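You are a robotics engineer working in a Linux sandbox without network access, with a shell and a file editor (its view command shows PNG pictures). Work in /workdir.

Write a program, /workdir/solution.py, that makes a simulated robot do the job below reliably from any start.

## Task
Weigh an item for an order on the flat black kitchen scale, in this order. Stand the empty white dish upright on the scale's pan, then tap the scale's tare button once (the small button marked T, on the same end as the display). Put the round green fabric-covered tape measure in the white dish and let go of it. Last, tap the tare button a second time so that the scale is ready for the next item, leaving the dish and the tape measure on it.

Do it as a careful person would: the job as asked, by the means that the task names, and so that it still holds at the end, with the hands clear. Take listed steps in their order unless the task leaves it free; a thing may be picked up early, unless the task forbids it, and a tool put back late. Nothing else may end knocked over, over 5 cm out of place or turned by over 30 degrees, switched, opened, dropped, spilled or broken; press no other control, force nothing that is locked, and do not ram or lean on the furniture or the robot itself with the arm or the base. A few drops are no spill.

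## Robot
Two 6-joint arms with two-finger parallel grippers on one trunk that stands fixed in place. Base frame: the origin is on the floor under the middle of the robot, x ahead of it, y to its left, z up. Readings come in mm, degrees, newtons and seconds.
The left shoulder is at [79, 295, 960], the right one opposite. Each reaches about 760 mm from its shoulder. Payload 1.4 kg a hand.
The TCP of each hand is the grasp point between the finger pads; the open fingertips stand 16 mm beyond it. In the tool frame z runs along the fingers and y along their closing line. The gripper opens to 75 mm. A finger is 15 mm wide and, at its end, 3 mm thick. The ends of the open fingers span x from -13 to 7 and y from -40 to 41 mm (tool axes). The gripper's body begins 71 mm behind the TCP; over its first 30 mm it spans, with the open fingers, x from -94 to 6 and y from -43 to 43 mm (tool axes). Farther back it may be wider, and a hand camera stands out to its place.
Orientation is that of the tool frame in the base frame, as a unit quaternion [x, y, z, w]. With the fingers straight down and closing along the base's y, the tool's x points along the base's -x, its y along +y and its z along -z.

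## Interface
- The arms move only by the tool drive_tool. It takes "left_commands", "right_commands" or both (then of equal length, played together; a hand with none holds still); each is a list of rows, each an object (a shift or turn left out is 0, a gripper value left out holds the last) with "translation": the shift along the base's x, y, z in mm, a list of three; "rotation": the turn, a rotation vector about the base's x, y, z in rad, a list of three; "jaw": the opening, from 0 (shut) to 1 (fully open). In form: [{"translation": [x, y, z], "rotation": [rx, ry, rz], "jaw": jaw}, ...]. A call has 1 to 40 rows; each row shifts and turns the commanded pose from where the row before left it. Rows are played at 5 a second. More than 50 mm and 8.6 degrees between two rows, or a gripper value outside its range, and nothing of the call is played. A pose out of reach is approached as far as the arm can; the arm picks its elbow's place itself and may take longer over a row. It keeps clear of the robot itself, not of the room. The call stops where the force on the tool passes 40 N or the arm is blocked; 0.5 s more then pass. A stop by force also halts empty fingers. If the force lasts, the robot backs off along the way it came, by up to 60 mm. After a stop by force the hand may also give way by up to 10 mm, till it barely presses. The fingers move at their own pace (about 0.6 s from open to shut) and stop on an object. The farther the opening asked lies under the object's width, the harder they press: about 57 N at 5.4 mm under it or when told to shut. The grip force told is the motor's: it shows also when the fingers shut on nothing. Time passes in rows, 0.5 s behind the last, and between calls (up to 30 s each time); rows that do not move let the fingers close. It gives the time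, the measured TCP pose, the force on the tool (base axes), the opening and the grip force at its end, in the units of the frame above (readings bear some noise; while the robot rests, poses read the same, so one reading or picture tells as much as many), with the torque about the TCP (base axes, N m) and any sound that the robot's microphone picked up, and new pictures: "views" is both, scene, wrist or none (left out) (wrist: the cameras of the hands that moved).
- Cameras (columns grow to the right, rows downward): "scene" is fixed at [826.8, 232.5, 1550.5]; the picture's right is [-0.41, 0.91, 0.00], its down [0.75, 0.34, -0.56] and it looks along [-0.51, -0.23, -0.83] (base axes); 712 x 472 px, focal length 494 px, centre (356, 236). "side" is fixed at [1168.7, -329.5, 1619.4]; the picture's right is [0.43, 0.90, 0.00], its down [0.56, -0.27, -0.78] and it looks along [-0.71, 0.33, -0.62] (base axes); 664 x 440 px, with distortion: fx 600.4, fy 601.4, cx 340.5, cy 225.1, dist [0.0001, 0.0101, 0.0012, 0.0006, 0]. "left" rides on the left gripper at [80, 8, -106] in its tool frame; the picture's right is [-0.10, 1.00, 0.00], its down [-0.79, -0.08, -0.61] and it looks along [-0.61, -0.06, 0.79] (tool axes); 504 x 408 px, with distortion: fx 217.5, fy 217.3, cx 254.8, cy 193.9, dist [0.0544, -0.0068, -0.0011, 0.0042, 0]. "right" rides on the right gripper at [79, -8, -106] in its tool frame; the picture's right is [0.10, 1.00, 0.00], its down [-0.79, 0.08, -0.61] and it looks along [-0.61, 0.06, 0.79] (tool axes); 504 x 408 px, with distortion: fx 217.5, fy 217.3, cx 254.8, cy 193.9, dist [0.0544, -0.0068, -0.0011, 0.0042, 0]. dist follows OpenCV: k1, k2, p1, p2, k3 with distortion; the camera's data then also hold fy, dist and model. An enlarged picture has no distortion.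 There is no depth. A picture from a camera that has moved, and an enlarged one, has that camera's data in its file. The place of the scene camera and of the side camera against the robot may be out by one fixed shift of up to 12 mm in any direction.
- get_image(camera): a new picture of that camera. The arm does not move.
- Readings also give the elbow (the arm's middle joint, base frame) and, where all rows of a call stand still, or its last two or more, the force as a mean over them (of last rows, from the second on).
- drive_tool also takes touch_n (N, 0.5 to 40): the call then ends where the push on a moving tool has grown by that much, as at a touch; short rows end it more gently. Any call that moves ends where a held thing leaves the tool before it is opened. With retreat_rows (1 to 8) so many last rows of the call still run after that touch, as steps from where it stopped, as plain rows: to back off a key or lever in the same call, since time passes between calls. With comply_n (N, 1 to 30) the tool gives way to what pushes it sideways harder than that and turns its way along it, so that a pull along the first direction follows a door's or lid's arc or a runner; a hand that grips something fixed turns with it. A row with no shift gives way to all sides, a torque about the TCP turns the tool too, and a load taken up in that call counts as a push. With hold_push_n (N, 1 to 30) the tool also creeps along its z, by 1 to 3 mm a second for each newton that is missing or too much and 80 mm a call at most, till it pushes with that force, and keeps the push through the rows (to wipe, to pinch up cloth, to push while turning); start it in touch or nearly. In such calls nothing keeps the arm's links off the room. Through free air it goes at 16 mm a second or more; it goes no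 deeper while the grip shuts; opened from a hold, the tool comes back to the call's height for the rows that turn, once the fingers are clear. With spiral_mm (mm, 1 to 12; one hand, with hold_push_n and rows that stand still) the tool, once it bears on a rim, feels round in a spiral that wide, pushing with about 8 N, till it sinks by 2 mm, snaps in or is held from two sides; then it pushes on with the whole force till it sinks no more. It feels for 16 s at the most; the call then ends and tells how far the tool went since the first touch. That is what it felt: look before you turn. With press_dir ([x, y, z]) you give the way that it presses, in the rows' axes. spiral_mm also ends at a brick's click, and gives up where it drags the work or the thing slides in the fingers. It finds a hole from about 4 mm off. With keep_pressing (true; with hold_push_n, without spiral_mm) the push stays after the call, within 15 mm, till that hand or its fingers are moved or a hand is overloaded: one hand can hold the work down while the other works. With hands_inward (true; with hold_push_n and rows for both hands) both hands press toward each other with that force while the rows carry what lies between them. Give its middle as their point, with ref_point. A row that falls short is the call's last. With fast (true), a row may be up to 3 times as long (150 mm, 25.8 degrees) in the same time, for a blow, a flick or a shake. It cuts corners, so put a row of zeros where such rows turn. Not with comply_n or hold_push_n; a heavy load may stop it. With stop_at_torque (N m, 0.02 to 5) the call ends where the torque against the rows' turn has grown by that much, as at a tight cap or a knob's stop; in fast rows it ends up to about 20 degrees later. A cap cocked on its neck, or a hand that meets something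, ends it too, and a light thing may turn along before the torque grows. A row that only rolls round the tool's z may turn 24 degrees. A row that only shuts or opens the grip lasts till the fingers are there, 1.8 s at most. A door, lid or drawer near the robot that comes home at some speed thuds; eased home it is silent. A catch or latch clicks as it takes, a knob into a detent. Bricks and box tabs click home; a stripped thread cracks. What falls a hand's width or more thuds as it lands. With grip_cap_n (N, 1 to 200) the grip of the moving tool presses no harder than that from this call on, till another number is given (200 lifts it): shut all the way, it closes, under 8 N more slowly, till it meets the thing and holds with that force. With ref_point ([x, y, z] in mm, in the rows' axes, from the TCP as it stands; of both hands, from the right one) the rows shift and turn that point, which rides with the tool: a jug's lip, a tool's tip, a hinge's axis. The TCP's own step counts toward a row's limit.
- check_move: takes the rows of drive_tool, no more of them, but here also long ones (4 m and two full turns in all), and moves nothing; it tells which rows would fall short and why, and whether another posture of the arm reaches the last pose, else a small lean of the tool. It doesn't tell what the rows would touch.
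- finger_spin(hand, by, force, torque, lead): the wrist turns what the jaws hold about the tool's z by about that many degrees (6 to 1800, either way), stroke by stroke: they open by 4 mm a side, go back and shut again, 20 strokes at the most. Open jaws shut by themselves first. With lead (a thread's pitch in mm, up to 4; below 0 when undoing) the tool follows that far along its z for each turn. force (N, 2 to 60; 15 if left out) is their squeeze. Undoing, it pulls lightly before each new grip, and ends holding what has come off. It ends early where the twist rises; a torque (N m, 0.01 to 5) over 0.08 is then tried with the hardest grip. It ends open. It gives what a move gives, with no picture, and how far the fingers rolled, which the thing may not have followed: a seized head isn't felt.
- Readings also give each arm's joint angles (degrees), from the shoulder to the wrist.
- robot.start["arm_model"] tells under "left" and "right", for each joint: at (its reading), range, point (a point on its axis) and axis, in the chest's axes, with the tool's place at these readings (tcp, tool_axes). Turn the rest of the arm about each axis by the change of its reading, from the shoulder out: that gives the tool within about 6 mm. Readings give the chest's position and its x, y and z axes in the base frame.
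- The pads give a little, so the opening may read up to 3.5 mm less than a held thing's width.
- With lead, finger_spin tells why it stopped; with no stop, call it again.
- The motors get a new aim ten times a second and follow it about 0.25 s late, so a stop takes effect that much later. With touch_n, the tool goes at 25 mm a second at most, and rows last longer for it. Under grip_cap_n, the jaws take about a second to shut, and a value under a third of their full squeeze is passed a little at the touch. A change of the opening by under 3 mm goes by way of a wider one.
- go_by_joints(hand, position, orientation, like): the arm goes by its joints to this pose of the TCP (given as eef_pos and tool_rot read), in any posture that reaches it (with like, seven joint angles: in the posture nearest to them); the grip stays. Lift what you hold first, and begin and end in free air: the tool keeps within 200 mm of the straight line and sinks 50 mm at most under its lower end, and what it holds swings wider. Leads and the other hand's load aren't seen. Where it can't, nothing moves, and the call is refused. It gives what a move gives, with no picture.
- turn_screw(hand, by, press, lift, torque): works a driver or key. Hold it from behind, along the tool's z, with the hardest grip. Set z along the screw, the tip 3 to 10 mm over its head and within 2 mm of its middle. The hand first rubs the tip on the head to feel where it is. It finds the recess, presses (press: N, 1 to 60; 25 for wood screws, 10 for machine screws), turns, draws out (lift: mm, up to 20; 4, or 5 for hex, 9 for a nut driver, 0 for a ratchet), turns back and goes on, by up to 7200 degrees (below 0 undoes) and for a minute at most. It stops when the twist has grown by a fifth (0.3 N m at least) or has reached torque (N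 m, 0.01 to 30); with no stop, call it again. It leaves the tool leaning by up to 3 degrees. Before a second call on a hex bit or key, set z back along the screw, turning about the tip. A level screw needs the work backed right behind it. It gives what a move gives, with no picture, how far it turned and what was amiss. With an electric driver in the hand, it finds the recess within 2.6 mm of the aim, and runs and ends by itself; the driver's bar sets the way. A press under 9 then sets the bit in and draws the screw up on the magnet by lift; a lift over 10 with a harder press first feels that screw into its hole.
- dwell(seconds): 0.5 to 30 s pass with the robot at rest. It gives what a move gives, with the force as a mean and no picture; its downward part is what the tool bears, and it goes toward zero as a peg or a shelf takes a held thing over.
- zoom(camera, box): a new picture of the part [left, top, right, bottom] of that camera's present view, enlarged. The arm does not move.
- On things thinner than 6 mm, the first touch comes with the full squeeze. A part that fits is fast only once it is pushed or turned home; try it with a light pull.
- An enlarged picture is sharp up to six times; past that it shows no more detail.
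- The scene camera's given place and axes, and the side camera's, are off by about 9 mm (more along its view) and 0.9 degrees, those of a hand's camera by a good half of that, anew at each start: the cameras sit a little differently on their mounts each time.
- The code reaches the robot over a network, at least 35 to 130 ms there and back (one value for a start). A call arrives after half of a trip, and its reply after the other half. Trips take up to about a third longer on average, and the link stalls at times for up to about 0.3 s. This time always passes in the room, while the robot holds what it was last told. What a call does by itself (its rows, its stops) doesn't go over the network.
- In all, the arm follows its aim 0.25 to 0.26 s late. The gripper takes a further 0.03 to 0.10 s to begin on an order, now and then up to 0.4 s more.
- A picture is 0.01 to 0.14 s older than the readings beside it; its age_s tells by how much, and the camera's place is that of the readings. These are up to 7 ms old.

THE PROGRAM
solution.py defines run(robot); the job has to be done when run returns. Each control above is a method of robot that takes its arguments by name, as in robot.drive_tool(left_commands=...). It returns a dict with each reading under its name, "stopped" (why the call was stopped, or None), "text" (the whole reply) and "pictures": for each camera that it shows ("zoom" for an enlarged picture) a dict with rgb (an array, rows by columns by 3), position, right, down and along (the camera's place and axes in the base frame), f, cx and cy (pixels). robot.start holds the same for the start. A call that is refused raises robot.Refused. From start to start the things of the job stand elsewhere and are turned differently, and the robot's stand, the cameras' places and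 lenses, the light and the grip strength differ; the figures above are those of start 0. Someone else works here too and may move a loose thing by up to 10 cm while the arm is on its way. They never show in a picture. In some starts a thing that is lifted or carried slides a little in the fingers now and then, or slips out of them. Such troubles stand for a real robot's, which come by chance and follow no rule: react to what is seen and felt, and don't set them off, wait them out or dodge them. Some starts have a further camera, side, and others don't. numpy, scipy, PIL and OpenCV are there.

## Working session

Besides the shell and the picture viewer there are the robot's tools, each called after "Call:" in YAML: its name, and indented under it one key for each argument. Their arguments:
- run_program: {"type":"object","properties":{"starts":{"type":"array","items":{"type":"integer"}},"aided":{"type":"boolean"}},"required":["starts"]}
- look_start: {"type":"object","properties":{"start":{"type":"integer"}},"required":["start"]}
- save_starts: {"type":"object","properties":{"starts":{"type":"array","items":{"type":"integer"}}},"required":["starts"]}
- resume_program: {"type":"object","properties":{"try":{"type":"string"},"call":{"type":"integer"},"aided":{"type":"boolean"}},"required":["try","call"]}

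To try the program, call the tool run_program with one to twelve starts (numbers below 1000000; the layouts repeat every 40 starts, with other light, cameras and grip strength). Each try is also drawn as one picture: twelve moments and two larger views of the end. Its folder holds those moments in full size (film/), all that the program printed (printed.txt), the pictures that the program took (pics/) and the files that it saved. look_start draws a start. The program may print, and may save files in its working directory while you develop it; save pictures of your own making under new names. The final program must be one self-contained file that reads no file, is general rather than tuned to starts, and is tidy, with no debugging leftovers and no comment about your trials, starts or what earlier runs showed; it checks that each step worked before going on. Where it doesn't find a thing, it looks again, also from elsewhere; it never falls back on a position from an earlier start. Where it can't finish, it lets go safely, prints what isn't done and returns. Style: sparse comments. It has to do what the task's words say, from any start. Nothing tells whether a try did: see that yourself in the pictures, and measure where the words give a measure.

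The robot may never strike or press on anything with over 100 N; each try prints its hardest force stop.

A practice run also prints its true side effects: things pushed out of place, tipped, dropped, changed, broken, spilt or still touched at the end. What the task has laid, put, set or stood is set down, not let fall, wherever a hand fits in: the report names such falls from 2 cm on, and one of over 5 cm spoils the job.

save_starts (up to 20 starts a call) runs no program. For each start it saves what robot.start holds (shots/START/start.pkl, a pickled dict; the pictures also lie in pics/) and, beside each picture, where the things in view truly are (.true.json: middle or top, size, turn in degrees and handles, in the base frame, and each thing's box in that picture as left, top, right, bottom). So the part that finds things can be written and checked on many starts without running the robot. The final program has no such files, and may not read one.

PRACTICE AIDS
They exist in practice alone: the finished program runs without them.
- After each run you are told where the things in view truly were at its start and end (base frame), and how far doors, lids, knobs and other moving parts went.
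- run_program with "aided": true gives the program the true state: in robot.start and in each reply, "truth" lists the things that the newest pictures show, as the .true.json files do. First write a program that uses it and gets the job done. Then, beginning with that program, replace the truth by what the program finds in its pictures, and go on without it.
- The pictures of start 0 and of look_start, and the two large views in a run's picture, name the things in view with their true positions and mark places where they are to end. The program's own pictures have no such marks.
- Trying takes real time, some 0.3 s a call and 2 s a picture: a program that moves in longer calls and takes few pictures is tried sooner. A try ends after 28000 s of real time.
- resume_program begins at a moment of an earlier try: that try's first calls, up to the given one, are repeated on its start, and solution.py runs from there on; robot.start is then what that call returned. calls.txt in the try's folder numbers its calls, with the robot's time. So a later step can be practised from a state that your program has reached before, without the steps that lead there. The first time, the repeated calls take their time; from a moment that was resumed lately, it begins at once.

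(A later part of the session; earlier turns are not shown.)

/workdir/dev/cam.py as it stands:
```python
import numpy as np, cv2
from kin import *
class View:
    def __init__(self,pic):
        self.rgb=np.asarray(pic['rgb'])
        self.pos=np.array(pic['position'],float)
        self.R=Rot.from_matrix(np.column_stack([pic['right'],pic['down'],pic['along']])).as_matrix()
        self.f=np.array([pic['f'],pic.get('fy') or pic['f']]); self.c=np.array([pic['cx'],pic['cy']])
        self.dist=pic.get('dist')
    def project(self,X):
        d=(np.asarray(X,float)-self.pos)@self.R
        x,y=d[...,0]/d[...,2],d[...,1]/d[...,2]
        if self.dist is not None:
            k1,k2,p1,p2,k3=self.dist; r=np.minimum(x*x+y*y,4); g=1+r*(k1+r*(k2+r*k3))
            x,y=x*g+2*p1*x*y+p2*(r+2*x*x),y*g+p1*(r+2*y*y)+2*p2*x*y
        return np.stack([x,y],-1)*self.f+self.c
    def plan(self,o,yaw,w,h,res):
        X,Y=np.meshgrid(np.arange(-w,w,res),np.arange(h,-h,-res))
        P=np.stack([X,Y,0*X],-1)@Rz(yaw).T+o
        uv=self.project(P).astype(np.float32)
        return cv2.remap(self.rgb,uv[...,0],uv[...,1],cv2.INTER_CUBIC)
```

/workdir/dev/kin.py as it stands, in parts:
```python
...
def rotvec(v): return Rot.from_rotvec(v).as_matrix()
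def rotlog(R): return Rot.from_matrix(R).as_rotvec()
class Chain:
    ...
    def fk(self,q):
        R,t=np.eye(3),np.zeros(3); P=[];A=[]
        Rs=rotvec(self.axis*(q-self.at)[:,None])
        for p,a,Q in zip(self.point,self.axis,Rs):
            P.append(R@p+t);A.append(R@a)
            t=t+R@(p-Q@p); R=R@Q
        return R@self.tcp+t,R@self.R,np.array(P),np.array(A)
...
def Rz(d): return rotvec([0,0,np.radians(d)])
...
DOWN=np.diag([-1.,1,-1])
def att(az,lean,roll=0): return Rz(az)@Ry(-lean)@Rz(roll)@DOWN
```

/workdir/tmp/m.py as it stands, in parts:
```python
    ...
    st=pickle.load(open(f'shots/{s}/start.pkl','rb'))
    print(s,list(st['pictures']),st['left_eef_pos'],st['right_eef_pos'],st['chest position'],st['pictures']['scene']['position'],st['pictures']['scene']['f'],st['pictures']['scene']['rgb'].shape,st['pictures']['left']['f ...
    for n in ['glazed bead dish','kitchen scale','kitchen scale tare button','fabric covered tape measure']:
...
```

View /workdir/tmp/a.png

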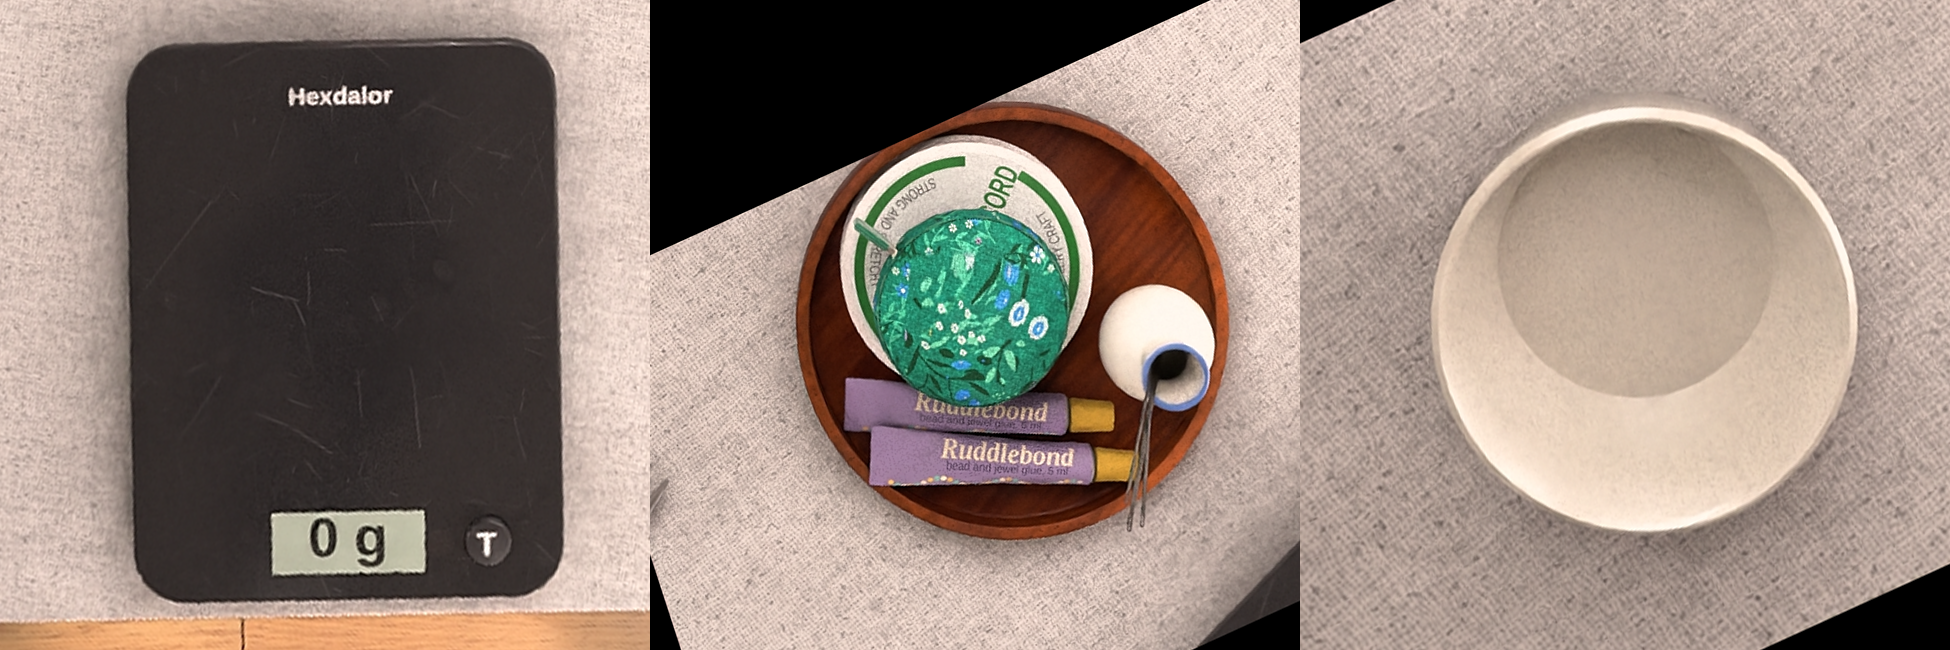

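```bash
cd /workdir && cat > dev/fit0.py <<'E'
from cam import *
from scipy.ndimage import map_coordinates
def circle(r,z,n,c=(0,0)):
    a=np.arange(n)*2*np.pi/n
    return np.c_[c[0]+r*np.cos(a),c[1]+r*np.sin(a),np.full(n,z)],np.c_[-np.sin(a),np.cos(a),0*a]
def rrect(w,h,r,z,step,c=(0,0)):
    P=[];T=[]
    for k in range(4):
        a,b=(w/2,h/2) if k%2==0 else (h/2,w/2)
        n=max(2,int(2*(b-r)/step)); y=((np.arange(n)+.5)/n*2-1)*(b-r)
        p=np.c_[np.full(n,a),y,0*y];t=np.tile([0,1.,0],(n,1))
        if r:
            u=(np.arange(4)+.5)*np.pi/8
            p=np.r_[p,np.c_[a-r+r*np.cos(u),b-r+r*np.sin(u),0*u]];t=np.r_[t,np.c_[-np.sin(u),np.cos(u),0*u]]
        P.append(p@Rz(90*k).T);T.append(t@Rz(90*k).T)
    return np.vstack(P)+[*c,z],np.vstack(T)
def scale_model():
    parts=[rrect(170,220,18,-.7,8),rrect(62,26,0,0,3,(0,-86)),circle(9,2.5,16,(55,-86))]
    return np.vstack([p for p,t in parts]),np.vstack([t for p,t in parts])
def fit(v,P,T,R,t,widths=(14,10,6,4,3,2,2),sig=(15,.08),k=1):
    img=cv2.GaussianBlur(np.log(v.rgb.astype(np.float32).mean(2)+20),(0,0),.8)
    R0,t0=R.copy(),t.copy()
    H,W=img.shape
    for w in widths:
        w=w*k
        X=P@R.T+t; uv=v.project(X); tg=v.project(X+.1*T@R.T)-uv; tg/=np.linalg.norm(tg,axis=1)[:,None]; n=np.c_[-tg[:,1],tg[:,0]]
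        s=np.arange(-w-1,w+1.01,.25)
        Q=uv[:,None,None]+s[None,:,None,None]*n[:,None,None]+np.arange(-2,3)[None,None,:,None]*tg[:,None,None]
        I=map_coordinates(img,[Q[...,1],Q[...,0]],order=1,mode='nearest').mean(2)
        g=np.abs(I[:,8:]-I[:,:-8]); j=g.argmax(1); d=s[4:-4][j]; st=g.max(1)
        ok=(uv>3).all(1)&(uv<[W-4,H-4]).all(1)&(st>.06)&(j>0)&(j<g.shape[1]-1)
        J=np.stack([((v.project(X+e*.1)-uv)*n).sum(1)/.1 for e in np.eye(3)]+[((v.project(X+np.cross(e*.001,X-t))-uv)*n).sum(1)/.001 for e in np.eye(3)],1)
        L=np.diag(1/np.repeat(sig,3)**2); e0=np.r_[t0-t,rotlog(R0@R.T)]
        x=np.zeros(6)
        for c in np.geomspace(w,max(.5,w/6),6):
            wt=ok/(1+((d-J@x)/c)**2)**2
            x=np.linalg.solve(J.T@(J*wt[:,None])+L,J.T@(wt*d)+L@e0)
        t=t+x[:3];R=rotvec(x[3:])@R
    res=d-J@x
    return R,t,(ok&(abs(res)<.8)).mean(),uv+d[:,None]*n,ok&(abs(res)<.8)
E
cat > tmp/r.py <<'E'
import sys;sys.path.insert(0,'dev')
from fit0 import *
import pickle,json,glob
from PIL import Image
np.set_printoptions(precision=1,suppress=True,linewidth=200)
P,T=scale_model()
def one(tag,pic,rd,h,c):
    v=View(pic);R0=Rz(-45);t0=np.array([c[0],c[1],778.])
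    best=None
    for dx in(-8,0,8):
      for dy in(-8,0,8):
        r=fit(v,P,T,R0,t0+v.R@[dx,dy,0])
        if best is None or r[2]>best[2]: best=r
    R,t,q,uv,ok=best
    E=R0@R.T
    tcp=np.array(rd[h+'_eef_pos']) if h in('left','right') else t0
    Rt=Rot.from_quat(rd[h+'_tool_rot']).as_matrix() if h in('left','right') else np.eye(3)
    print(tag,h,'q%.2f'%q,'tcp err',E@(tcp-t)+t0-tcp,'rot',np.degrees(rotlog(E)),'tool:',Rt.T@(E@(tcp-t)+t0-tcp),Rt.T@np.degrees(rotlog(E)))
o=pickle.load(open('runs/003_start0/out.pkl','rb'))
for tag,r in o:
    for h,p in r['pictures'].items():
        if h!='zoom': one(tag,p,r,h,(467,-28))
for s in range(1,12):
    st=pickle.load(open(f'shots/{s}/start.pkl','rb'))
    c=[t for t in json.load(open(f'shots/{s}/pics/000_scene.true.json'))['things'] if t['name']=='kitchen scale pan'][0]['top']
    for h in('left','right','scene'): one(s,st['pictures'][h],st,h,(c[0]-12.7,c[1]-12.7))
E
python3 tmp/r.py | sed 's/ \+/ /g'
```

```text
start scene q0.89 tcp err [-10.4 2. -10.5] rot [ 0.6 -0. -1. ] tool: [-10.4 2. -10.5] [ 0.6 -0. -1. ]
start right q0.75 tcp err [-2.9 -6.2 -2.7] rot [-0.4 0.8 -4.4] tool: [ 3. -6.2 2.7] [0.4 0.8 4.4]
start left q0.56 tcp err [19.2 0. 63.6] rot [ 7.9 3.7 -5.2] tool: [-19.6 0.3 -63.5] [-7.9 3.6 5.3]
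start side q0.90 tcp err [ 1.2 -3.9 -0.7] rot [-0.1 -1. 1.1] tool: [ 1.2 -3.9 -0.7] [-0.1 -1. 1.1]
a left q0.51 tcp err [28.2 -0.3 10.5] rot [ 2.3 4.8 -4.6] tool: [-28.2 -0.4 -10.5] [-2.3 4.8 4.6]
dish110 left q0.57 tcp err [-2.8 -1.8 -0.2] rot [ 2.1 -1.7 -0.7] tool: [-3.2 -0.9 -0.3] [0. 2.1 1.9]
dish50 left q0.48 tcp err [4.2 2.8 1. ] rot [ 1.8 -1.6 -1.8] tool: [ 4.9 1.7 -0.2] [-0.1 1.3 2.7]
pan70 left q0.69 tcp err [ 7.8 2. -1.6] rot [ 1.6 -1.6 -2. ] tool: [6.6 3.3 3.6] [-0.2 1. 2.8]
pan160 left q0.69 tcp err [ 5.7 4. -4. ] rot [ 2.7 -0.3 -2.9] tool: [0.3 6.7 4.4] [-0.6 1.5 3.6]
pan70b left q0.46 tcp err [-3.4 4.1 -7.4] rot [ 0.8 -0.2 -2.6] tool: [-0.9 8.1 4.1] [-0.3 0.6 2.6]
dish80b left q0.29 tcp err [-2.9 0.6 -9.5] rot [ 0.9 -0.7 -2.3] tool: [1.4 6.7 7.2] [-0. 0.1 2.5]
tapeA left q0.59 tcp err [-13.3 -1.8 -1.9] rot [ 2.3 -3.2 0.8] tool: [ 5.5 -11.9 -3.6] [-3.1 0.1 2.5]
tapeB left q0.40 tcp err [ 0.9 1.2 -6.2] rot [ 1.8 -1.7 -0.1] tool: [5.1 1.3 3.6] [-1.4 0.5 1.9]
tapeD left q0.00 tcp err [-1.1 7.5 8.4] rot [0. 0. 0.] tool: [-7.1 7.3 -4.9] [0. 0. 0.]
btn120 right q0.70 tcp err [-2.8 -7.9 -6. ] rot [ 1.6 1.8 -4.3] tool: [ 7.6 -6. 3.6] [-0.6 0.9 4.8]
btn50 right q0.61 tcp err [-1.8 -9.2 -6.5] rot [ 1.6 1.8 -4.2] tool: [ 7.5 -7.6 4.1] [-0.6 1. 4.7]
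btn50b right q0.44 tcp err [ 4.1 -12.7 -1.6] rot [-1.5 2.8 -3.3] tool: [13.2 -2.7 0.9] [-2.5 2.3 3.1]
btn50c right q0.51 tcp err [-1.6 -5.2 -6.1] rot [ 2.6 2.5 -3.7] tool: [-1.8 -6.5 4.5] [0.4 2.3 4.6]
1 left q0.64 tcp err [-1.6 10.1 -5.6] rot [ 1.3 -0.1 -0. ] tool: [ 1.6 10.2 5.5] [-1.3 -0.1 0. ]
1 right q0.80 tcp err [ 0.2 -1.2 -6.4] rot [-2.6 1.6 3.5] tool: [-0.1 -1.3 6.3] [ 2.6 1.7 -3.5]
1 scene q0.86 tcp err [15.3 5.3 0. ] rot [ 1.2 -0.4 0. ] tool: [15.3 5.3 0. ] [ 1.2 -0.4 0. ]
2 left q0.71 tcp err [-3.8 -9.6 -0.8] rot [ 3.3 -2.5 0.8] tool: [ 3.7 -9.7 0.7] [-3.3 -2.5 -0.7]
2 right q0.73 tcp err [-1. -5. 0.2] rot [-2.7 0.8 -3.1] tool: [ 1. -5. -0.2] [2.7 0.8 3.1]
2 scene q0.84 tcp err [18.2 8.9 11. ] rot [1.5 0.3 0.4] tool: [18.2 8.9 11. ] [1.5 0.3 0.4]
3 left q0.71 tcp err [-2.1 0.4 10. ] rot [ 0.5 -0.8 1. ] tool: [ 2.1 0.3 -10. ] [-0.5 -0.8 -1. ]
3 right q0.72 tcp err [ 0.9 2.8 -3.3] rot [-2.7 -0.7 -0.5] tool: [-1. 2.8 3.3] [ 2.7 -0.7 0.5]
3 scene q0.85 tcp err [ 0.4 2.6 -4.5] rot [ 1.5 -0.4 -0.2] tool: [ 0.4 2.6 -4.5] [ 1.5 -0.4 -0.2]
4 left q0.57 tcp err [ -2.9 -25.3 37.9] rot [ 4.1 -2.4 4.9] tool: [ 2.1 -25.5 -37.8] [-4.2 -2.3 -4.8]
4 right q0.59 tcp err [ 5. -11.6 0.3] rot [0. 0.7 0.2] tool: [ -5. -11.6 -0.4] [-0.1 0.7 -0.2]
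4 scene q0.81 tcp err [ 1.7 -1.6 -2.5] rot [-1.2 -0.6 -0.8] tool: [ 1.7 -1.6 -2.5] [-1.2 -0.6 -0.8]
5 left q0.70 tcp err [-1.3 1.1 -2. ] rot [-1.2 -3. -0.6] tool: [1.3 1.1 2. ] [ 1.2 -3. 0.6]
5 right q0.67 tcp err [ 0.9 -1.2 0.9] rot [-3. -0.9 3.8] tool: [-0.9 -1.2 -0.9] [ 3. -0.8 -3.8]
5 scene q0.93 tcp err [-11.7 1.6 -8.9] rot [-0. -0.1 0.4] tool: [-11.7 1.6 -8.9] [-0. -0.1 0.4]
6 left q0.64 tcp err [-4.7 10.9 14.3] rot [1.5 2.1 0.9] tool: [ 4.6 10.9 -14.4] [-1.5 2.1 -0.9]
6 right q0.71 tcp err [ 2.1 -6.4 -1.1] rot [-0.8 1.1 0.1] tool: [-2. -6.4 1.1] [ 0.8 1.1 -0.1]
6 scene q0.80 tcp err [ 2.3 3.8 -0.4] rot [ 0.2 -1.4 0.7] tool: [ 2.3 3.8 -0.4] [ 0.2 -1.4 0.7]
7 left q0.55 tcp err [-4.2 -5.4 -1.1] rot [ 1.3 -0.6 4. ] tool: [ 4.2 -5.4 1.2] [-1.3 -0.6 -4. ]
7 right q0.62 tcp err [ 1.6 2.8 -5.7] rot [-1.5 -1. -1.7] tool: [-1.6 2.7 5.8] [ 1.5 -1. 1.7]
7 scene q0.88 tcp err [-5.5 -1.8 -4.9] rot [ 1.1 -0.3 -0. ] tool: [-5.5 -1.8 -4.9] [ 1.1 -0.3 -0. ]
8 left q0.55 tcp err [-10.8 -2.5 2.5] rot [ 2.5 -0.3 2.4] tool: [10.8 -2.5 -2.4] [-2.5 -0.3 -2.4]
8 right q0.54 tcp err [ 4.1 12.5 -32.5] rot [ 2. -6.6 -1. ] tool: [-4.5 12.4 32.5] [-2. -6.6 0.9]
8 scene q0.86 tcp err [ -4.8 -6.8 -12.8] rot [ 0.5 0.3 -1.1] tool: [ -4.8 -6.8 -12.8] [ 0.5 0.3 -1.1]
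9 left q0.75 tcp err [ 0.1 0.8 -17.5] rot [ 0.5 -4.6 -0. ] tool: [-0.1 0.7 17.5] [-0.5 -4.6 -0. ]
9 right q0.65 tcp err [ 0.6 -4. -4.7] rot [-0.7 1.1 1.4] tool: [-0.6 -4. 4.7] [ 0.7 1.1 -1.4]
9 scene q0.78 tcp err [-16.5 4.7 3. ] rot [0.7 0.6 0.9] tool: [-16.5 4.7 3. ] [0.7 0.6 0.9]
10 left q0.64 tcp err [ 2.7 14.2 18.7] rot [-0. 2.3 -1.9] tool: [ -2.8 14.1 -18.8] [0. 2.4 1.9]
10 right q0.75 tcp err [ -4.9 -10.7 -9.9] rot [-2.3 -0.1 -2.1] tool: [ 4.9 -10.9 9.7] [ 2.3 -0.1 2.1]
10 scene q0.69 tcp err [ 1.8 -3. -21.3] rot [ 1.3 -0.3 0.1] tool: [ 1.8 -3. -21.3] [ 1.3 -0.3 0.1]
11 left q0.63 tcp err [-3.2 7.3 18.5] rot [ 2.8 0.7 -0.9] tool: [ 3.2 7.1 -18.5] [-2.7 0.8 0.9]
11 right q0.78 tcp err [-3.8 -1.1 0.1] rot [-0.5 -0.2 -1.2] tool: [ 3.8 -1.1 -0.1] [ 0.5 -0.2 1.2]
11 scene q0.96 tcp err [ 4.1 -9.5 4.7] rot [ 0.3 -0.4 -0.1] tool: [ 4.1 -9.5 4.7] [ 0.3 -0.4 -0.1]
```

```bash
cd /workdir && cat > tmp/r.py <<'E'
import sys;sys.path.insert(0,'dev')
from fit0 import *
import pickle,re
np.set_printoptions(precision=2,suppress=True,linewidth=200)
o=pickle.load(open('runs/003_start0/out.pkl','rb'))
s=o[0][1];C={h:Chain(s,h) for h in('left','right')}
L=[l for l in open('runs/003_start0/printed.txt') if 'cmd' in l]
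M=[(t,r) for t,r in o[1:] if 'clock' in r]
prev={h:C[h].at for h in C}
for l,(t,r) in zip(L,M):
    h=l.split()[1];c=C[h]
    a=[np.array(x.split(),float) for x in re.findall(r'\[([^\],]*)\]',l)]
    q=np.radians(r[h+'_joint angles'])[c.use]
    x,Q,P,A=c.fk(q);J=np.vstack([np.cross(A,x-P).T,A.T])
    print(t,'dq',np.degrees(q-prev[h]).round(1),'lag',np.degrees(np.linalg.solve(J,np.r_[a[1],np.radians(a[2])])),'fk',(x-r[h+'_eef_pos']).round(1))
    prev[h]=q
E
python3 tmp/r.py | sed 's/ \+/ /g'
```

```text
a dq [ 7.3 9.3 -3.7 -5.4 -0.3 7.4] lag [-0.15 -0.3 0.51 -0.14 0.19 -0.05] fk [-0.1 0.4 0.4]
still dq [0.1 0. 0. 0. 0. 0. ] lag [-0.14 -0.27 0.5 -0.16 0.19 -0.04] fk [-0.4 -0. 0.5]
still dq [0. 0. 0. 0. 0. 0.] lag [-0.14 -0.27 0.5 -0.16 0.19 -0.04] fk [-0.4 -0. 0.5]
y dq [-0.2 0. 0. -0.1 0. -0.1] lag [ 0.04 -0.21 0.37 -0.19 0.22 0.24] fk [0.1 0.2 0.3]
y dq [-0.1 0. 0. 0.1 0.1 -0.3] lag [ 0.19 -0.09 0.21 -0.15 0.22 0.19] fk [-0.2 0.2 0.3]
y dq [-0.1 0. 0. 0. -0.1 -0.1] lag [ 0.43 0.03 0.03 -0.09 0.22 0.33] fk [-0. 0.1 0.3]
y dq [-0.2 0. 0. 0. 0.1 -0.3] lag [ 0.53 0.27 -0.29 0.12 0.28 0.43] fk [0.1 0.2 0.1]
x dq [-0.1 0. 0. 0. 0. -0.1] lag [ 0.55 -0.12 0.23 -0. 0.28 0.45] fk [-0. 0.2 0.1]
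x dq [ 0. 0.1 -0.3 0. 0. 0. ] lag [ 0.65 -0.5 0.56 -0.18 0.26 0.54] fk [0.2 0.2 0.1]
x dq [-0.3 0.3 -0.6 0.2 0. -0.4] lag [ 0.43 -0.5 0.3 -0.05 0.2 0.23] fk [-0.4 0.5 -0.2]
x dq [-0.2 0.6 -1. 0.3 0. -0.2] lag [ 0.35 -0.54 0.16 -0.06 0.26 0.15] fk [ 0.1 0.2 -0.1]
z dq [ 0.1 -0.1 0. 0.2 0. 0.1] lag [ 0.46 -0.48 0.5 -0.24 0.29 0.26] fk [0.1 0.2 0.3]
z dq [-0.1 0.1 -0.6 0.5 0. -0.1] lag [ 0.35 -0.51 0.4 -0.33 0.26 0.15] fk [-0.1 0.3 -0.2]
z dq [ 0. 0. -0.5 0.6 0. 0. ] lag [ 0.32 -0.33 0.1 0.02 0.29 0.12] fk [-0.3 0. -0.3]
z dq [ 0. 0. -0.3 0.3 0. 0. ] lag [ 0.36 -0.29 0.25 -0.18 0.29 0.16] fk [-0.2 0.3 -0.1]
dish110 dq [ 1.8 -53.4 68.7 -41.6 -9. -126. ] lag [ 0.32 0.78 -0.6 0.04 0.24 0.24] fk [0.3 0.1 0.5]
dish50 dq [ 2.8 19.7 5.1 -25.8 0.8 2.7] lag [-0.2 0.18 -0.22 -0.56 -0.48 -0.09] fk [-0.4 0.1 -0.4]
pan70 dq [ 18.7 36.1 -50.6 13.4 8.7 16.5] lag [ 0.04 -1.06 0.59 -0.15 -0.41 0.04] fk [ 0.1 0.4 -0.4]
pan160 dq [ -6.5 -6.1 -14. 21.6 -2.3 83.8] lag [ 0.32 0.68 0.34 -0.18 0.62 -0.19] fk [-0.2 -0. -0. ]
pan70b dq [ -6.6 7.7 11.1 -19.7 -3.3 84. ] lag [ 0.32 -0.67 -0.32 0.55 0.2 -0.43] fk [0.2 0.6 0. ]
dish80b dq [-31.9 -34.4 41.7 -0.9 -13.1 -29.3] lag [ 0.1 0. -0.72 0.53 0.58 -0.13] fk [0. 0.3 0.2]
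up dq [ 22.5 21.2 -55.5 35.6 17.6 -50.2] lag [-0.08 -0.28 0.19 -0.14 -0.21 0.42] fk [-0.2 0.3 -0.1]
tapeA dq [-22. 20.9 -18. -15.9 -39. -44.9] lag [ 0.21 -0.64 0.19 -0.1 0.86 0.53] fk [-0.5 0.3 0.3]
tapeB dq [ 2.2 7. 8.9 -18.3 0.5 2.3] lag [ 0.02 -0.92 -0.38 0.18 -0.01 0.2 ] fk [-0.1 0.3 0.2]
tapeC dq [-5.4 -9. -9.3 24.2 -2.2 -5.9] lag [ 0.34 0.99 0.45 -0.84 0.77 0.71] fk [-0.3 0. 0.1]
tapeD dq [33. -5. 1.6 -1.2 72.4 86. ] lag [-0.32 -0.74 0.78 -0.7 -0.39 -0.14] fk [-0.1 -0. 0.1]
btn120 dq [ -9.7 -1.9 21.9 -40. -0.4 -34.4] lag [-0.22 -0.06 0.06 -0.14 0.15 -0.08] fk [0.3 0.2 0.4]
btn50 dq [ 0.1 9.8 1.6 -11.6 -0.1 -0.1] lag [-0.22 -0.91 0.52 -0.02 -0.05 -0.32] fk [ 0.2 0.2 -0.3]
btn50b dq [ 6.5 -2. 7.5 -4.4 1.9 -63.2] lag [-0.14 0.71 -0.14 0.09 -0.31 0.59] fk [0.4 0.2 0.2]
btn50c dq [-12.7 0.3 -0.4 0.2 -3.8 127. ] lag [ 0.2 0.7 -0.07 0.04 0.37 -0.23] fk [0.3 0.1 0. ]
```

```bash
cd /workdir && (cat dev/kin.py; tail -n +3 dev/cam.py) > solution.py && cat >> solution.py <<'E'
import pickle,cv2
np.set_printoptions(precision=2,suppress=True,linewidth=200)
def run(robot):
    s=robot.start
    T={t['name']:t for t in s['truth']}
    out=[('start',s)];log=[]
    st={'r':s}
    C={h:Chain(s,h) for h in('left','right')}
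    def pose(h): return np.array(st['r'][h+'_eef_pos']),Rot.from_quat(st['r'][h+'_tool_rot']).as_matrix()
    cmd={h:pose(h) for h in('left','right')}
    def go(h,p,R,tag,views=None,jaw=None,step=30,**kw):
        p=np.array(p,float)
        p0,R0=cmd[h]
        d=p-p0;w=rotlog(R@R0.T)
        n=int(max(1,np.ceil(np.linalg.norm(d)/step),np.ceil(np.degrees(np.linalg.norm(w))/6)))
        rows=[{'translation':(d/n).tolist(),'rotation':(w/n).tolist()} for _ in range(n)]
        if jaw is not None: rows[0]['jaw']=jaw
        kw[h+'_commands']=rows
        if views: kw['views']=views
        q0=np.array(st['r'][h+'_joint angles'])[C[h].use]
        r=robot.drive_tool(**kw); st['r']=r; cmd[h]=(p,R)
        x,Q=pose(h)
        q=np.array(r[h+'_joint angles'])[C[h].use]
        _,_,P,A=C[h].fk(np.radians(q));J=np.vstack([np.cross(A,x-P).T,A.T])
        print(tag,r['clock'],r['stopped'],'err',(x-p).round(1),'dq',q-q0,'lag',np.degrees(np.linalg.solve(J,np.r_[x-p,rotlog(Q@R.T)])),'tau',J.T@np.r_[np.array(r[h+'_ft_force'])/1000,r[h+'_moment']])
        out.append((tag,r))
    def zoom(cam,X,r,tag):
        v=View(s['pictures'][cam]);uv=v.project(X);h=r*v.f[0]/((X-v.pos)@v.R[:,2])
        H,W=v.rgb.shape[:2]
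        o=robot.zoom(camera=cam,box=np.clip(np.r_[uv-h,uv+h],0,[W,H,W,H]).tolist()); o['read']=st['r'].copy(); o['read']['pictures']=None; out.append((tag,o))
    go('right',[300,-300,980],DOWN,'away')
    cam=s['pictures']['scene']['position']
    p=np.array([560,160,960.]);ray=p+[0,0,40]-cam;ray/=np.linalg.norm(ray)
    az=np.degrees(np.arctan2(-ray[1],-ray[0]));lean=np.degrees(np.arcsin(-ray[2]))
    for roll,jaw in[(0,1),(90,1),(-90,1)]:
        R=att(az,lean,roll);go('left',p,R,'g',jaw=jaw)
        zoom('scene',p+R@[-10,0,-60],105,'grip')
    R=att(-50,50);p=np.array([620,220,900.])
    go('left',p,R,'far')
    for d in[[0,0,-30],[0,0,-10],[0,0,-3],[0,0,-3],[0,0,-3],[0,0,10],[0,0,5],[0,0,5],[0,0,5],[0,0,5],[0,0,20],[20,-25,0],[2,-2.5,0],[2,-2.5,0],[-20,25,0],[0,0,0]]:
        p=p+d;go('left',p,R,str(d),step=6)
    p=p+[0,0,-30];go('left',p,R,'touch',step=6,touch_n=8)
    print(st['r']['text'])
    go('left',p,R,'still')
    pickle.dump(out,open('out.pkl','wb'))
    print(' '*3000)
E
```

```text
(no output)
```

Call:
run_program:
  starts: [3]
  aided: true

```text
start 3: the program ran to its end; ended at 38 s after 26 calls; force stops 0; side effects: none; picture: runs/004_start3/film.png
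truly, at the start (base frame, mm): glazed bead dish middle [274.0, 92.0, 772.0], turned -93.0 degrees; kitchen scale pan top [515.0, -51.0, 778.0], turned -45.0 degrees; kitchen scale tare button middle [480.0, -163.0, 779.0], slid to -0.0 (shut 0.0, open 2.0); fabric covered tape measure middle [649.0, 132.0, 790.0], turned -105.0 degrees; kitchen scale middle [502.0, -63.0, 769.0], turned -45.0 degrees; resin pendant middle [422.0, 289.0, 763.0], turned -15.0 degrees; resin pendant middle [398.0, 331.0, 763.0], turned -40.0 degrees; resin pendant middle [356.0, 355.0, 763.0], turned -65.0 degrees; round nose pliers handle middle [521.0, 268.0, 764.0], turned to -0.0 degrees (shut 0.0, open 13.0); long beading needle middle [628.0, 82.0, 826.0], turned -108.0 degrees; long beading needle middle [629.0, 82.0, 827.0], turned -107.0 degrees; small glue tube middle [594.0, 122.0, 771.0], turned -4.0 degrees; glue tube cap middle [592.0, 84.0, 770.0], turned -4.0 degrees; long beading needle middle [631.0, 83.0, 827.0], turned -108.0 degrees; round nose pliers middle [545.0, 280.0, 764.0], turned -37.0 degrees; tool drawer middle [331.0, 218.0, 641.0], slid to 0.0 (shut 0.0, open 320.0)
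truly, at the end (base frame, mm): glazed bead dish middle [274.0, 92.0, 772.0], turned -93.0 degrees; kitchen scale pan top [515.0, -51.0, 778.0], turned -45.0 degrees; kitchen scale tare button middle [480.0, -163.0, 779.0], slid to -0.0 (shut 0.0, open 2.0); fabric covered tape measure middle [649.0, 132.0, 790.0], turned -105.0 degrees; tape measure pull tab middle [672.0, 163.0, 790.0], slid to 0.0 (shut 0.0, open 1500.0); tape measure rewind button middle [649.0, 132.0, 802.0], slid to -0.0 (shut 0.0, open 1.0); small glue tube middle [610.0, 130.0, 769.0], turned -3.0 degrees; long beading needle middle [631.0, 83.0, 827.0], turned -108.0 degrees; thick clear elastic cord spool middle [658.0, 132.0, 771.0], turned -105.0 degrees; long beading needle middle [629.0, 82.0, 827.0], turned -107.0 degrees; long beading needle middle [628.0, 82.0, 826.0], turned -108.0 degrees; long beading needle middle [627.0, 82.0, 826.0], turned -108.0 degrees; small glue tube middle [594.0, 122.0, 771.0], turned -4.0 degrees; round wooden tray middle [639.0, 117.0, 766.0], turned -105.0 degrees; round nose pliers middle [545.0, 280.0, 764.0], turned -37.0 degrees; round nose pliers handle middle [521.0, 268.0, 764.0], turned to -0.0 degrees (shut 0.0, open 13.0)
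truly, parts that move: kitchen scale tare button slides from 0 (shut) to 2 (open) mm: -0 at the start, -0 to -0 on the way, -0 at the end; round nose pliers handle turns from 0 (shut) to 13 (open) degrees: -0 at the start, -0 to -0 on the way, -0 at the end; tool drawer slides from 0 (shut) to 320 (open) mm: 0 at the start, 0 to 0 on the way, 0 at the end; tape measure rewind button slides from 0 (shut) to 1 (open) mm: -0 at the start, -0 to -0 on the way, -0 at the end; tape measure pull tab slides from 0 (shut) to 1500 (open) mm: 0 at the start, 0 to 0 on the way, 0 at the end
```

```bash
cd /workdir && cat runs/004_start3/printed.txt | sed 's/ \+/ /g' | grep -v right_; cat > tmp/r.py <<'E'
import sys;sys.path.insert(0,'dev')
from fit0 import *
import pickle
from PIL import Image
o=[r for t,r in pickle.load(open('runs/004_start3/out.pkl','rb')) if t=='grip']
ims=[]
for k,r in enumerate(o):
    v=View(r['pictures']['zoom']);p=np.array(r['read']['left_eef_pos']);R=Rot.from_quat(r['read']['left_tool_rot']).as_matrix()
    res=.4
    A,Z=np.meshgrid(np.arange(-120,130,res),np.arange(-160,40,res))
    P=np.stack([0*A,A,Z],-1) if k==0 else np.stack([A,0*A,Z],-1)
    uv=v.project(P@R.T+p).astype(np.float32)
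    im=cv2.remap(v.rgb,uv[...,0],uv[...,1],cv2.INTER_CUBIC)
    im=(255*(im/255.)**.6).astype(np.uint8)
    for a in range(-120,130,20):
        x=int((a+120)/res);im[::3,x]=(255,0,0);cv2.putText(im,str(a),(x+1,10),0,.35,(0,0,255))
    for a in range(-160,40,20):
        x=int((a+160)/res);im[x,::3]=(255,0,0);cv2.putText(im,str(a),(0,x-1),0,.35,(0,0,255))
    ims.append(im)
Image.fromarray(np.hstack(ims)).save('tmp/a.png')
E
python3 tmp/r.py
```

```text
away 1.8 None err [ 3.1 -0.5 0.9] dq [-28.8 -8.1 8.1 0.1 0.4 -28.5] lag [-0.12 0.57 -0.83 0.14 -0. -0. ] tau [ 0.07 -0.41 -1.12 -0.56 -0.04 0.07]
g 4.4 None err [-3. -1.9 5. ] dq [-13.5 13.4 -3.7 -48.4 7. -21.9] lag [ 0.33 -0.88 0.33 0.27 0.23 0.56] tau [ 0.07 0.08 1.32 1.2 -0.01 0.01]
g 8.1 None err [-0.1 -1.1 -5.5] dq [ -5.3 -6.5 17.6 -10.5 -3.3 85. ] lag [ 0.15 0.8 -0.38 0.35 0.1 -0.39] tau [-0.06 -1.16 -2.26 -1.31 0.02 0.14]
g 14.9 None err [ 1.3 1.2 -5.2] dq [ 11.5 4.2 -6.2 3.2 7.2 -169.7] lag [-0.17 0.96 -0.64 0.42 0.05 0.47] tau [ 0.22 -0.22 -1.99 -1.47 -0.21 -0.21]
far 17.9 None err [-0.9 -0.4 5.1] dq [-22.9 16.7 -17.5 -0.1 -46.1 38.3] lag [ 0.16 -0.68 -0.04 0.62 0.31 -0.73] tau [ 0.49 -0.13 0.78 0.76 -0.21 0.13]
[0, 0, -30] 19.5 None err [ 0.6 -0.4 7.5] dq [-0.1 1.6 3.7 -5.8 0. 0. ] lag [ 0.14 -0.92 0.08 0.2 0.26 -0.6 ] tau [-0.17 -1.2 -0.75 -0.2 -0.05 -0. ]
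[0, 0, -10] 20.5 None err [ 1.6 -0.5 7.8] dq [ 0.1 1. 0.8 -1.8 0. 0.1] lag [ 0.17 -0.88 0.03 0.01 0.39 -0.43] tau [-0.54 -1.47 -1.47 -0.7 0.07 -0.07]
[0, 0, -3] 21.4 None err [ 1.8 -0.2 8. ] dq [-0.1 0.2 0.1 -0.3 0. 0. ] lag [ 0.15 -0.79 -0.25 0.33 0.39 -0.5 ] tau [-0.08 -1.53 -0.94 -0.27 -0.09 -0.05]
[0, 0, -3] 22.2 None err [ 1.7 -0.5 8.3] dq [ 0. 0.2 0.3 -0.5 0. 0. ] lag [ 0.18 -0.85 -0.21 0.33 0.42 -0.47] tau [-0.25 -0.88 -0.35 0.03 -0.02 0.01]
[0, 0, -3] 23.0 None err [2.2 0. 7.6] dq [ 0. 0.4 0.2 -0.6 0. 0. ] lag [ 0.13 -0.69 -0.34 0.33 0.38 -0.52] tau [ 0.4 -1.01 -0.25 0.12 -0.23 0.06]
[0, 0, 10] 24.1 None err [-1.2 -0.7 -3.7] dq [ 0. -0.1 0. 1. 0. 0. ] lag [ 0.22 0.05 0.58 -0.4 0.44 -0.5 ] tau [ 0.59 0.73 1.12 0.65 -0.16 0.06]
[0, 0, 5] 24.9 None err [-2.5 -0.3 -8.2] dq [ 0. 0. -0.4 0.9 0. 0. ] lag [ 0.16 0.39 0.87 -0.63 0.4 -0.35] tau [0.32 0.94 0.91 0.4 0.02 0.01]
[0, 0, 5] 25.7 None err [-1.9 -0.4 -9.9] dq [ 0. 0. -0.6 0.7 0. 0. ] lag [ 0.17 0.65 0.81 -0.83 0.4 -0.34] tau [-0.07 0.86 -0.73 -0.94 0.37 -0.25]
[0, 0, 5] 26.5 None err [ -3.2 -0.2 -12.5] dq [ 0. -0.3 -0.4 1. 0. 0. ] lag [ 0.13 0.93 0.69 -0.39 0.31 -0.5 ] tau [ 0.49 1.26 1.28 0.6 -0.01 -0.02]
[0, 0, 5] 27.4 None err [ -2.8 -0.4 -12.5] dq [ 0. -0.2 -0.6 0.8 0. 0. ] lag [ 0.16 0.99 0.57 -0.35 0.32 -0.47] tau [-0.11 1.47 0.81 0.12 0.25 -0.09]
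[0, 0, 20] 28.8 None err [ -1.6 -0.7 -14.5] dq [ 0.1 -0.9 -2.8 3.8 0. 0.1] lag [ 0.19 1.28 0.52 -0.6 0.34 -0.44] tau [-0.04 2. 1.29 0.32 0.27 -0.09]
[20, -25, 0] 30.6 None err [1. 1.6 5.3] dq [ 2.3 3.5 -9.5 2.7 1.1 2.4] lag [-0.2 -0.59 0.19 -0.22 -0.25 -0.58] tau [ 0.33 0.33 1.77 1.51 -0.32 0.13]
[2, -2.5, 0] 31.5 None err [1.6 2.4 5.2] dq [ 0.2 0.7 -1.3 0.5 0.1 0.2] lag [-0.29 -0.42 -0.1 -0.06 -0.3 -0.66] tau [ 0.64 0.78 2.34 1.91 -0.41 0.25]
[2, -2.5, 0] 32.3 None err [2. 2.8 5.8] dq [ 0.2 0.7 -1.2 0.4 0.1 0.1] lag [-0.33 -0.28 -0.51 0.29 -0.36 -0.83] tau [ 0.72 0.76 1.92 1.51 -0.37 0.14]
[-20, 25, 0] 34.1 None err [-0.3 -2.1 -8.9] dq [-2. -4. 9.2 -2.4 -0.8 -1.2] lag [ 0.32 1.12 -0.4 0.11 0.47 0.45] tau [-0.33 -0.58 -1.79 -1.37 0.29 -0.16]
[0, 0, 0] 34.9 None err [-0.3 -2.1 -9. ] dq [0. 0.1 0. 0. 0.1 0. ] lag [ 0.32 1.13 -0.39 0.09 0.47 0.45] tau [-0.59 -0.33 -1.46 -1.15 0.34 -0.13]
touch 36.8 None err [ 1.5 -0.4 6.6] dq [-0.2 0. 4. -5.6 -0.1 -0.2] lag [ 0.13 -0.52 -0.45 0.37 0.4 0.28] tau [-0.12 -1.17 -0.94 -0.34 -0.01 0.02]
clock: 36.8
left_eef_pos: [625.5, 214.6, 877.6]
left_tool_rot: [0.382, 0.821, -0.175, 0.386]
left_ft_force: [1.0, 0.0, 2.2]
left_moment: [0.06, 0.11, 0.03]
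left_width: 74.9
left_grasp_force: 0.1
left_joint angles: [1.2, 46.3, 0.0, 72.8, 22.2, 55.2, -36.1]
left_elbow: [271.2, 296.0, 1142.8]
left joints allow a turn about the tool's z of: [80.0, -160.0]
chest position: [0.1, -0.0, 959.9]
chest axes: [[1.0, 0.0, 0.0], [0.0, 1.0, 0.0], [0.0, 0.0, 1.0]]
still 37.6 None err [ 1.5 -0.4 6.7] dq [0. 0. 0. 0. 0. 0.] lag [ 0.13 -0.53 -0.46 0.39 0.4 0.28] tau [-0.3 -0.87 -0.54 -0.13 0.01 0.06]
 
```

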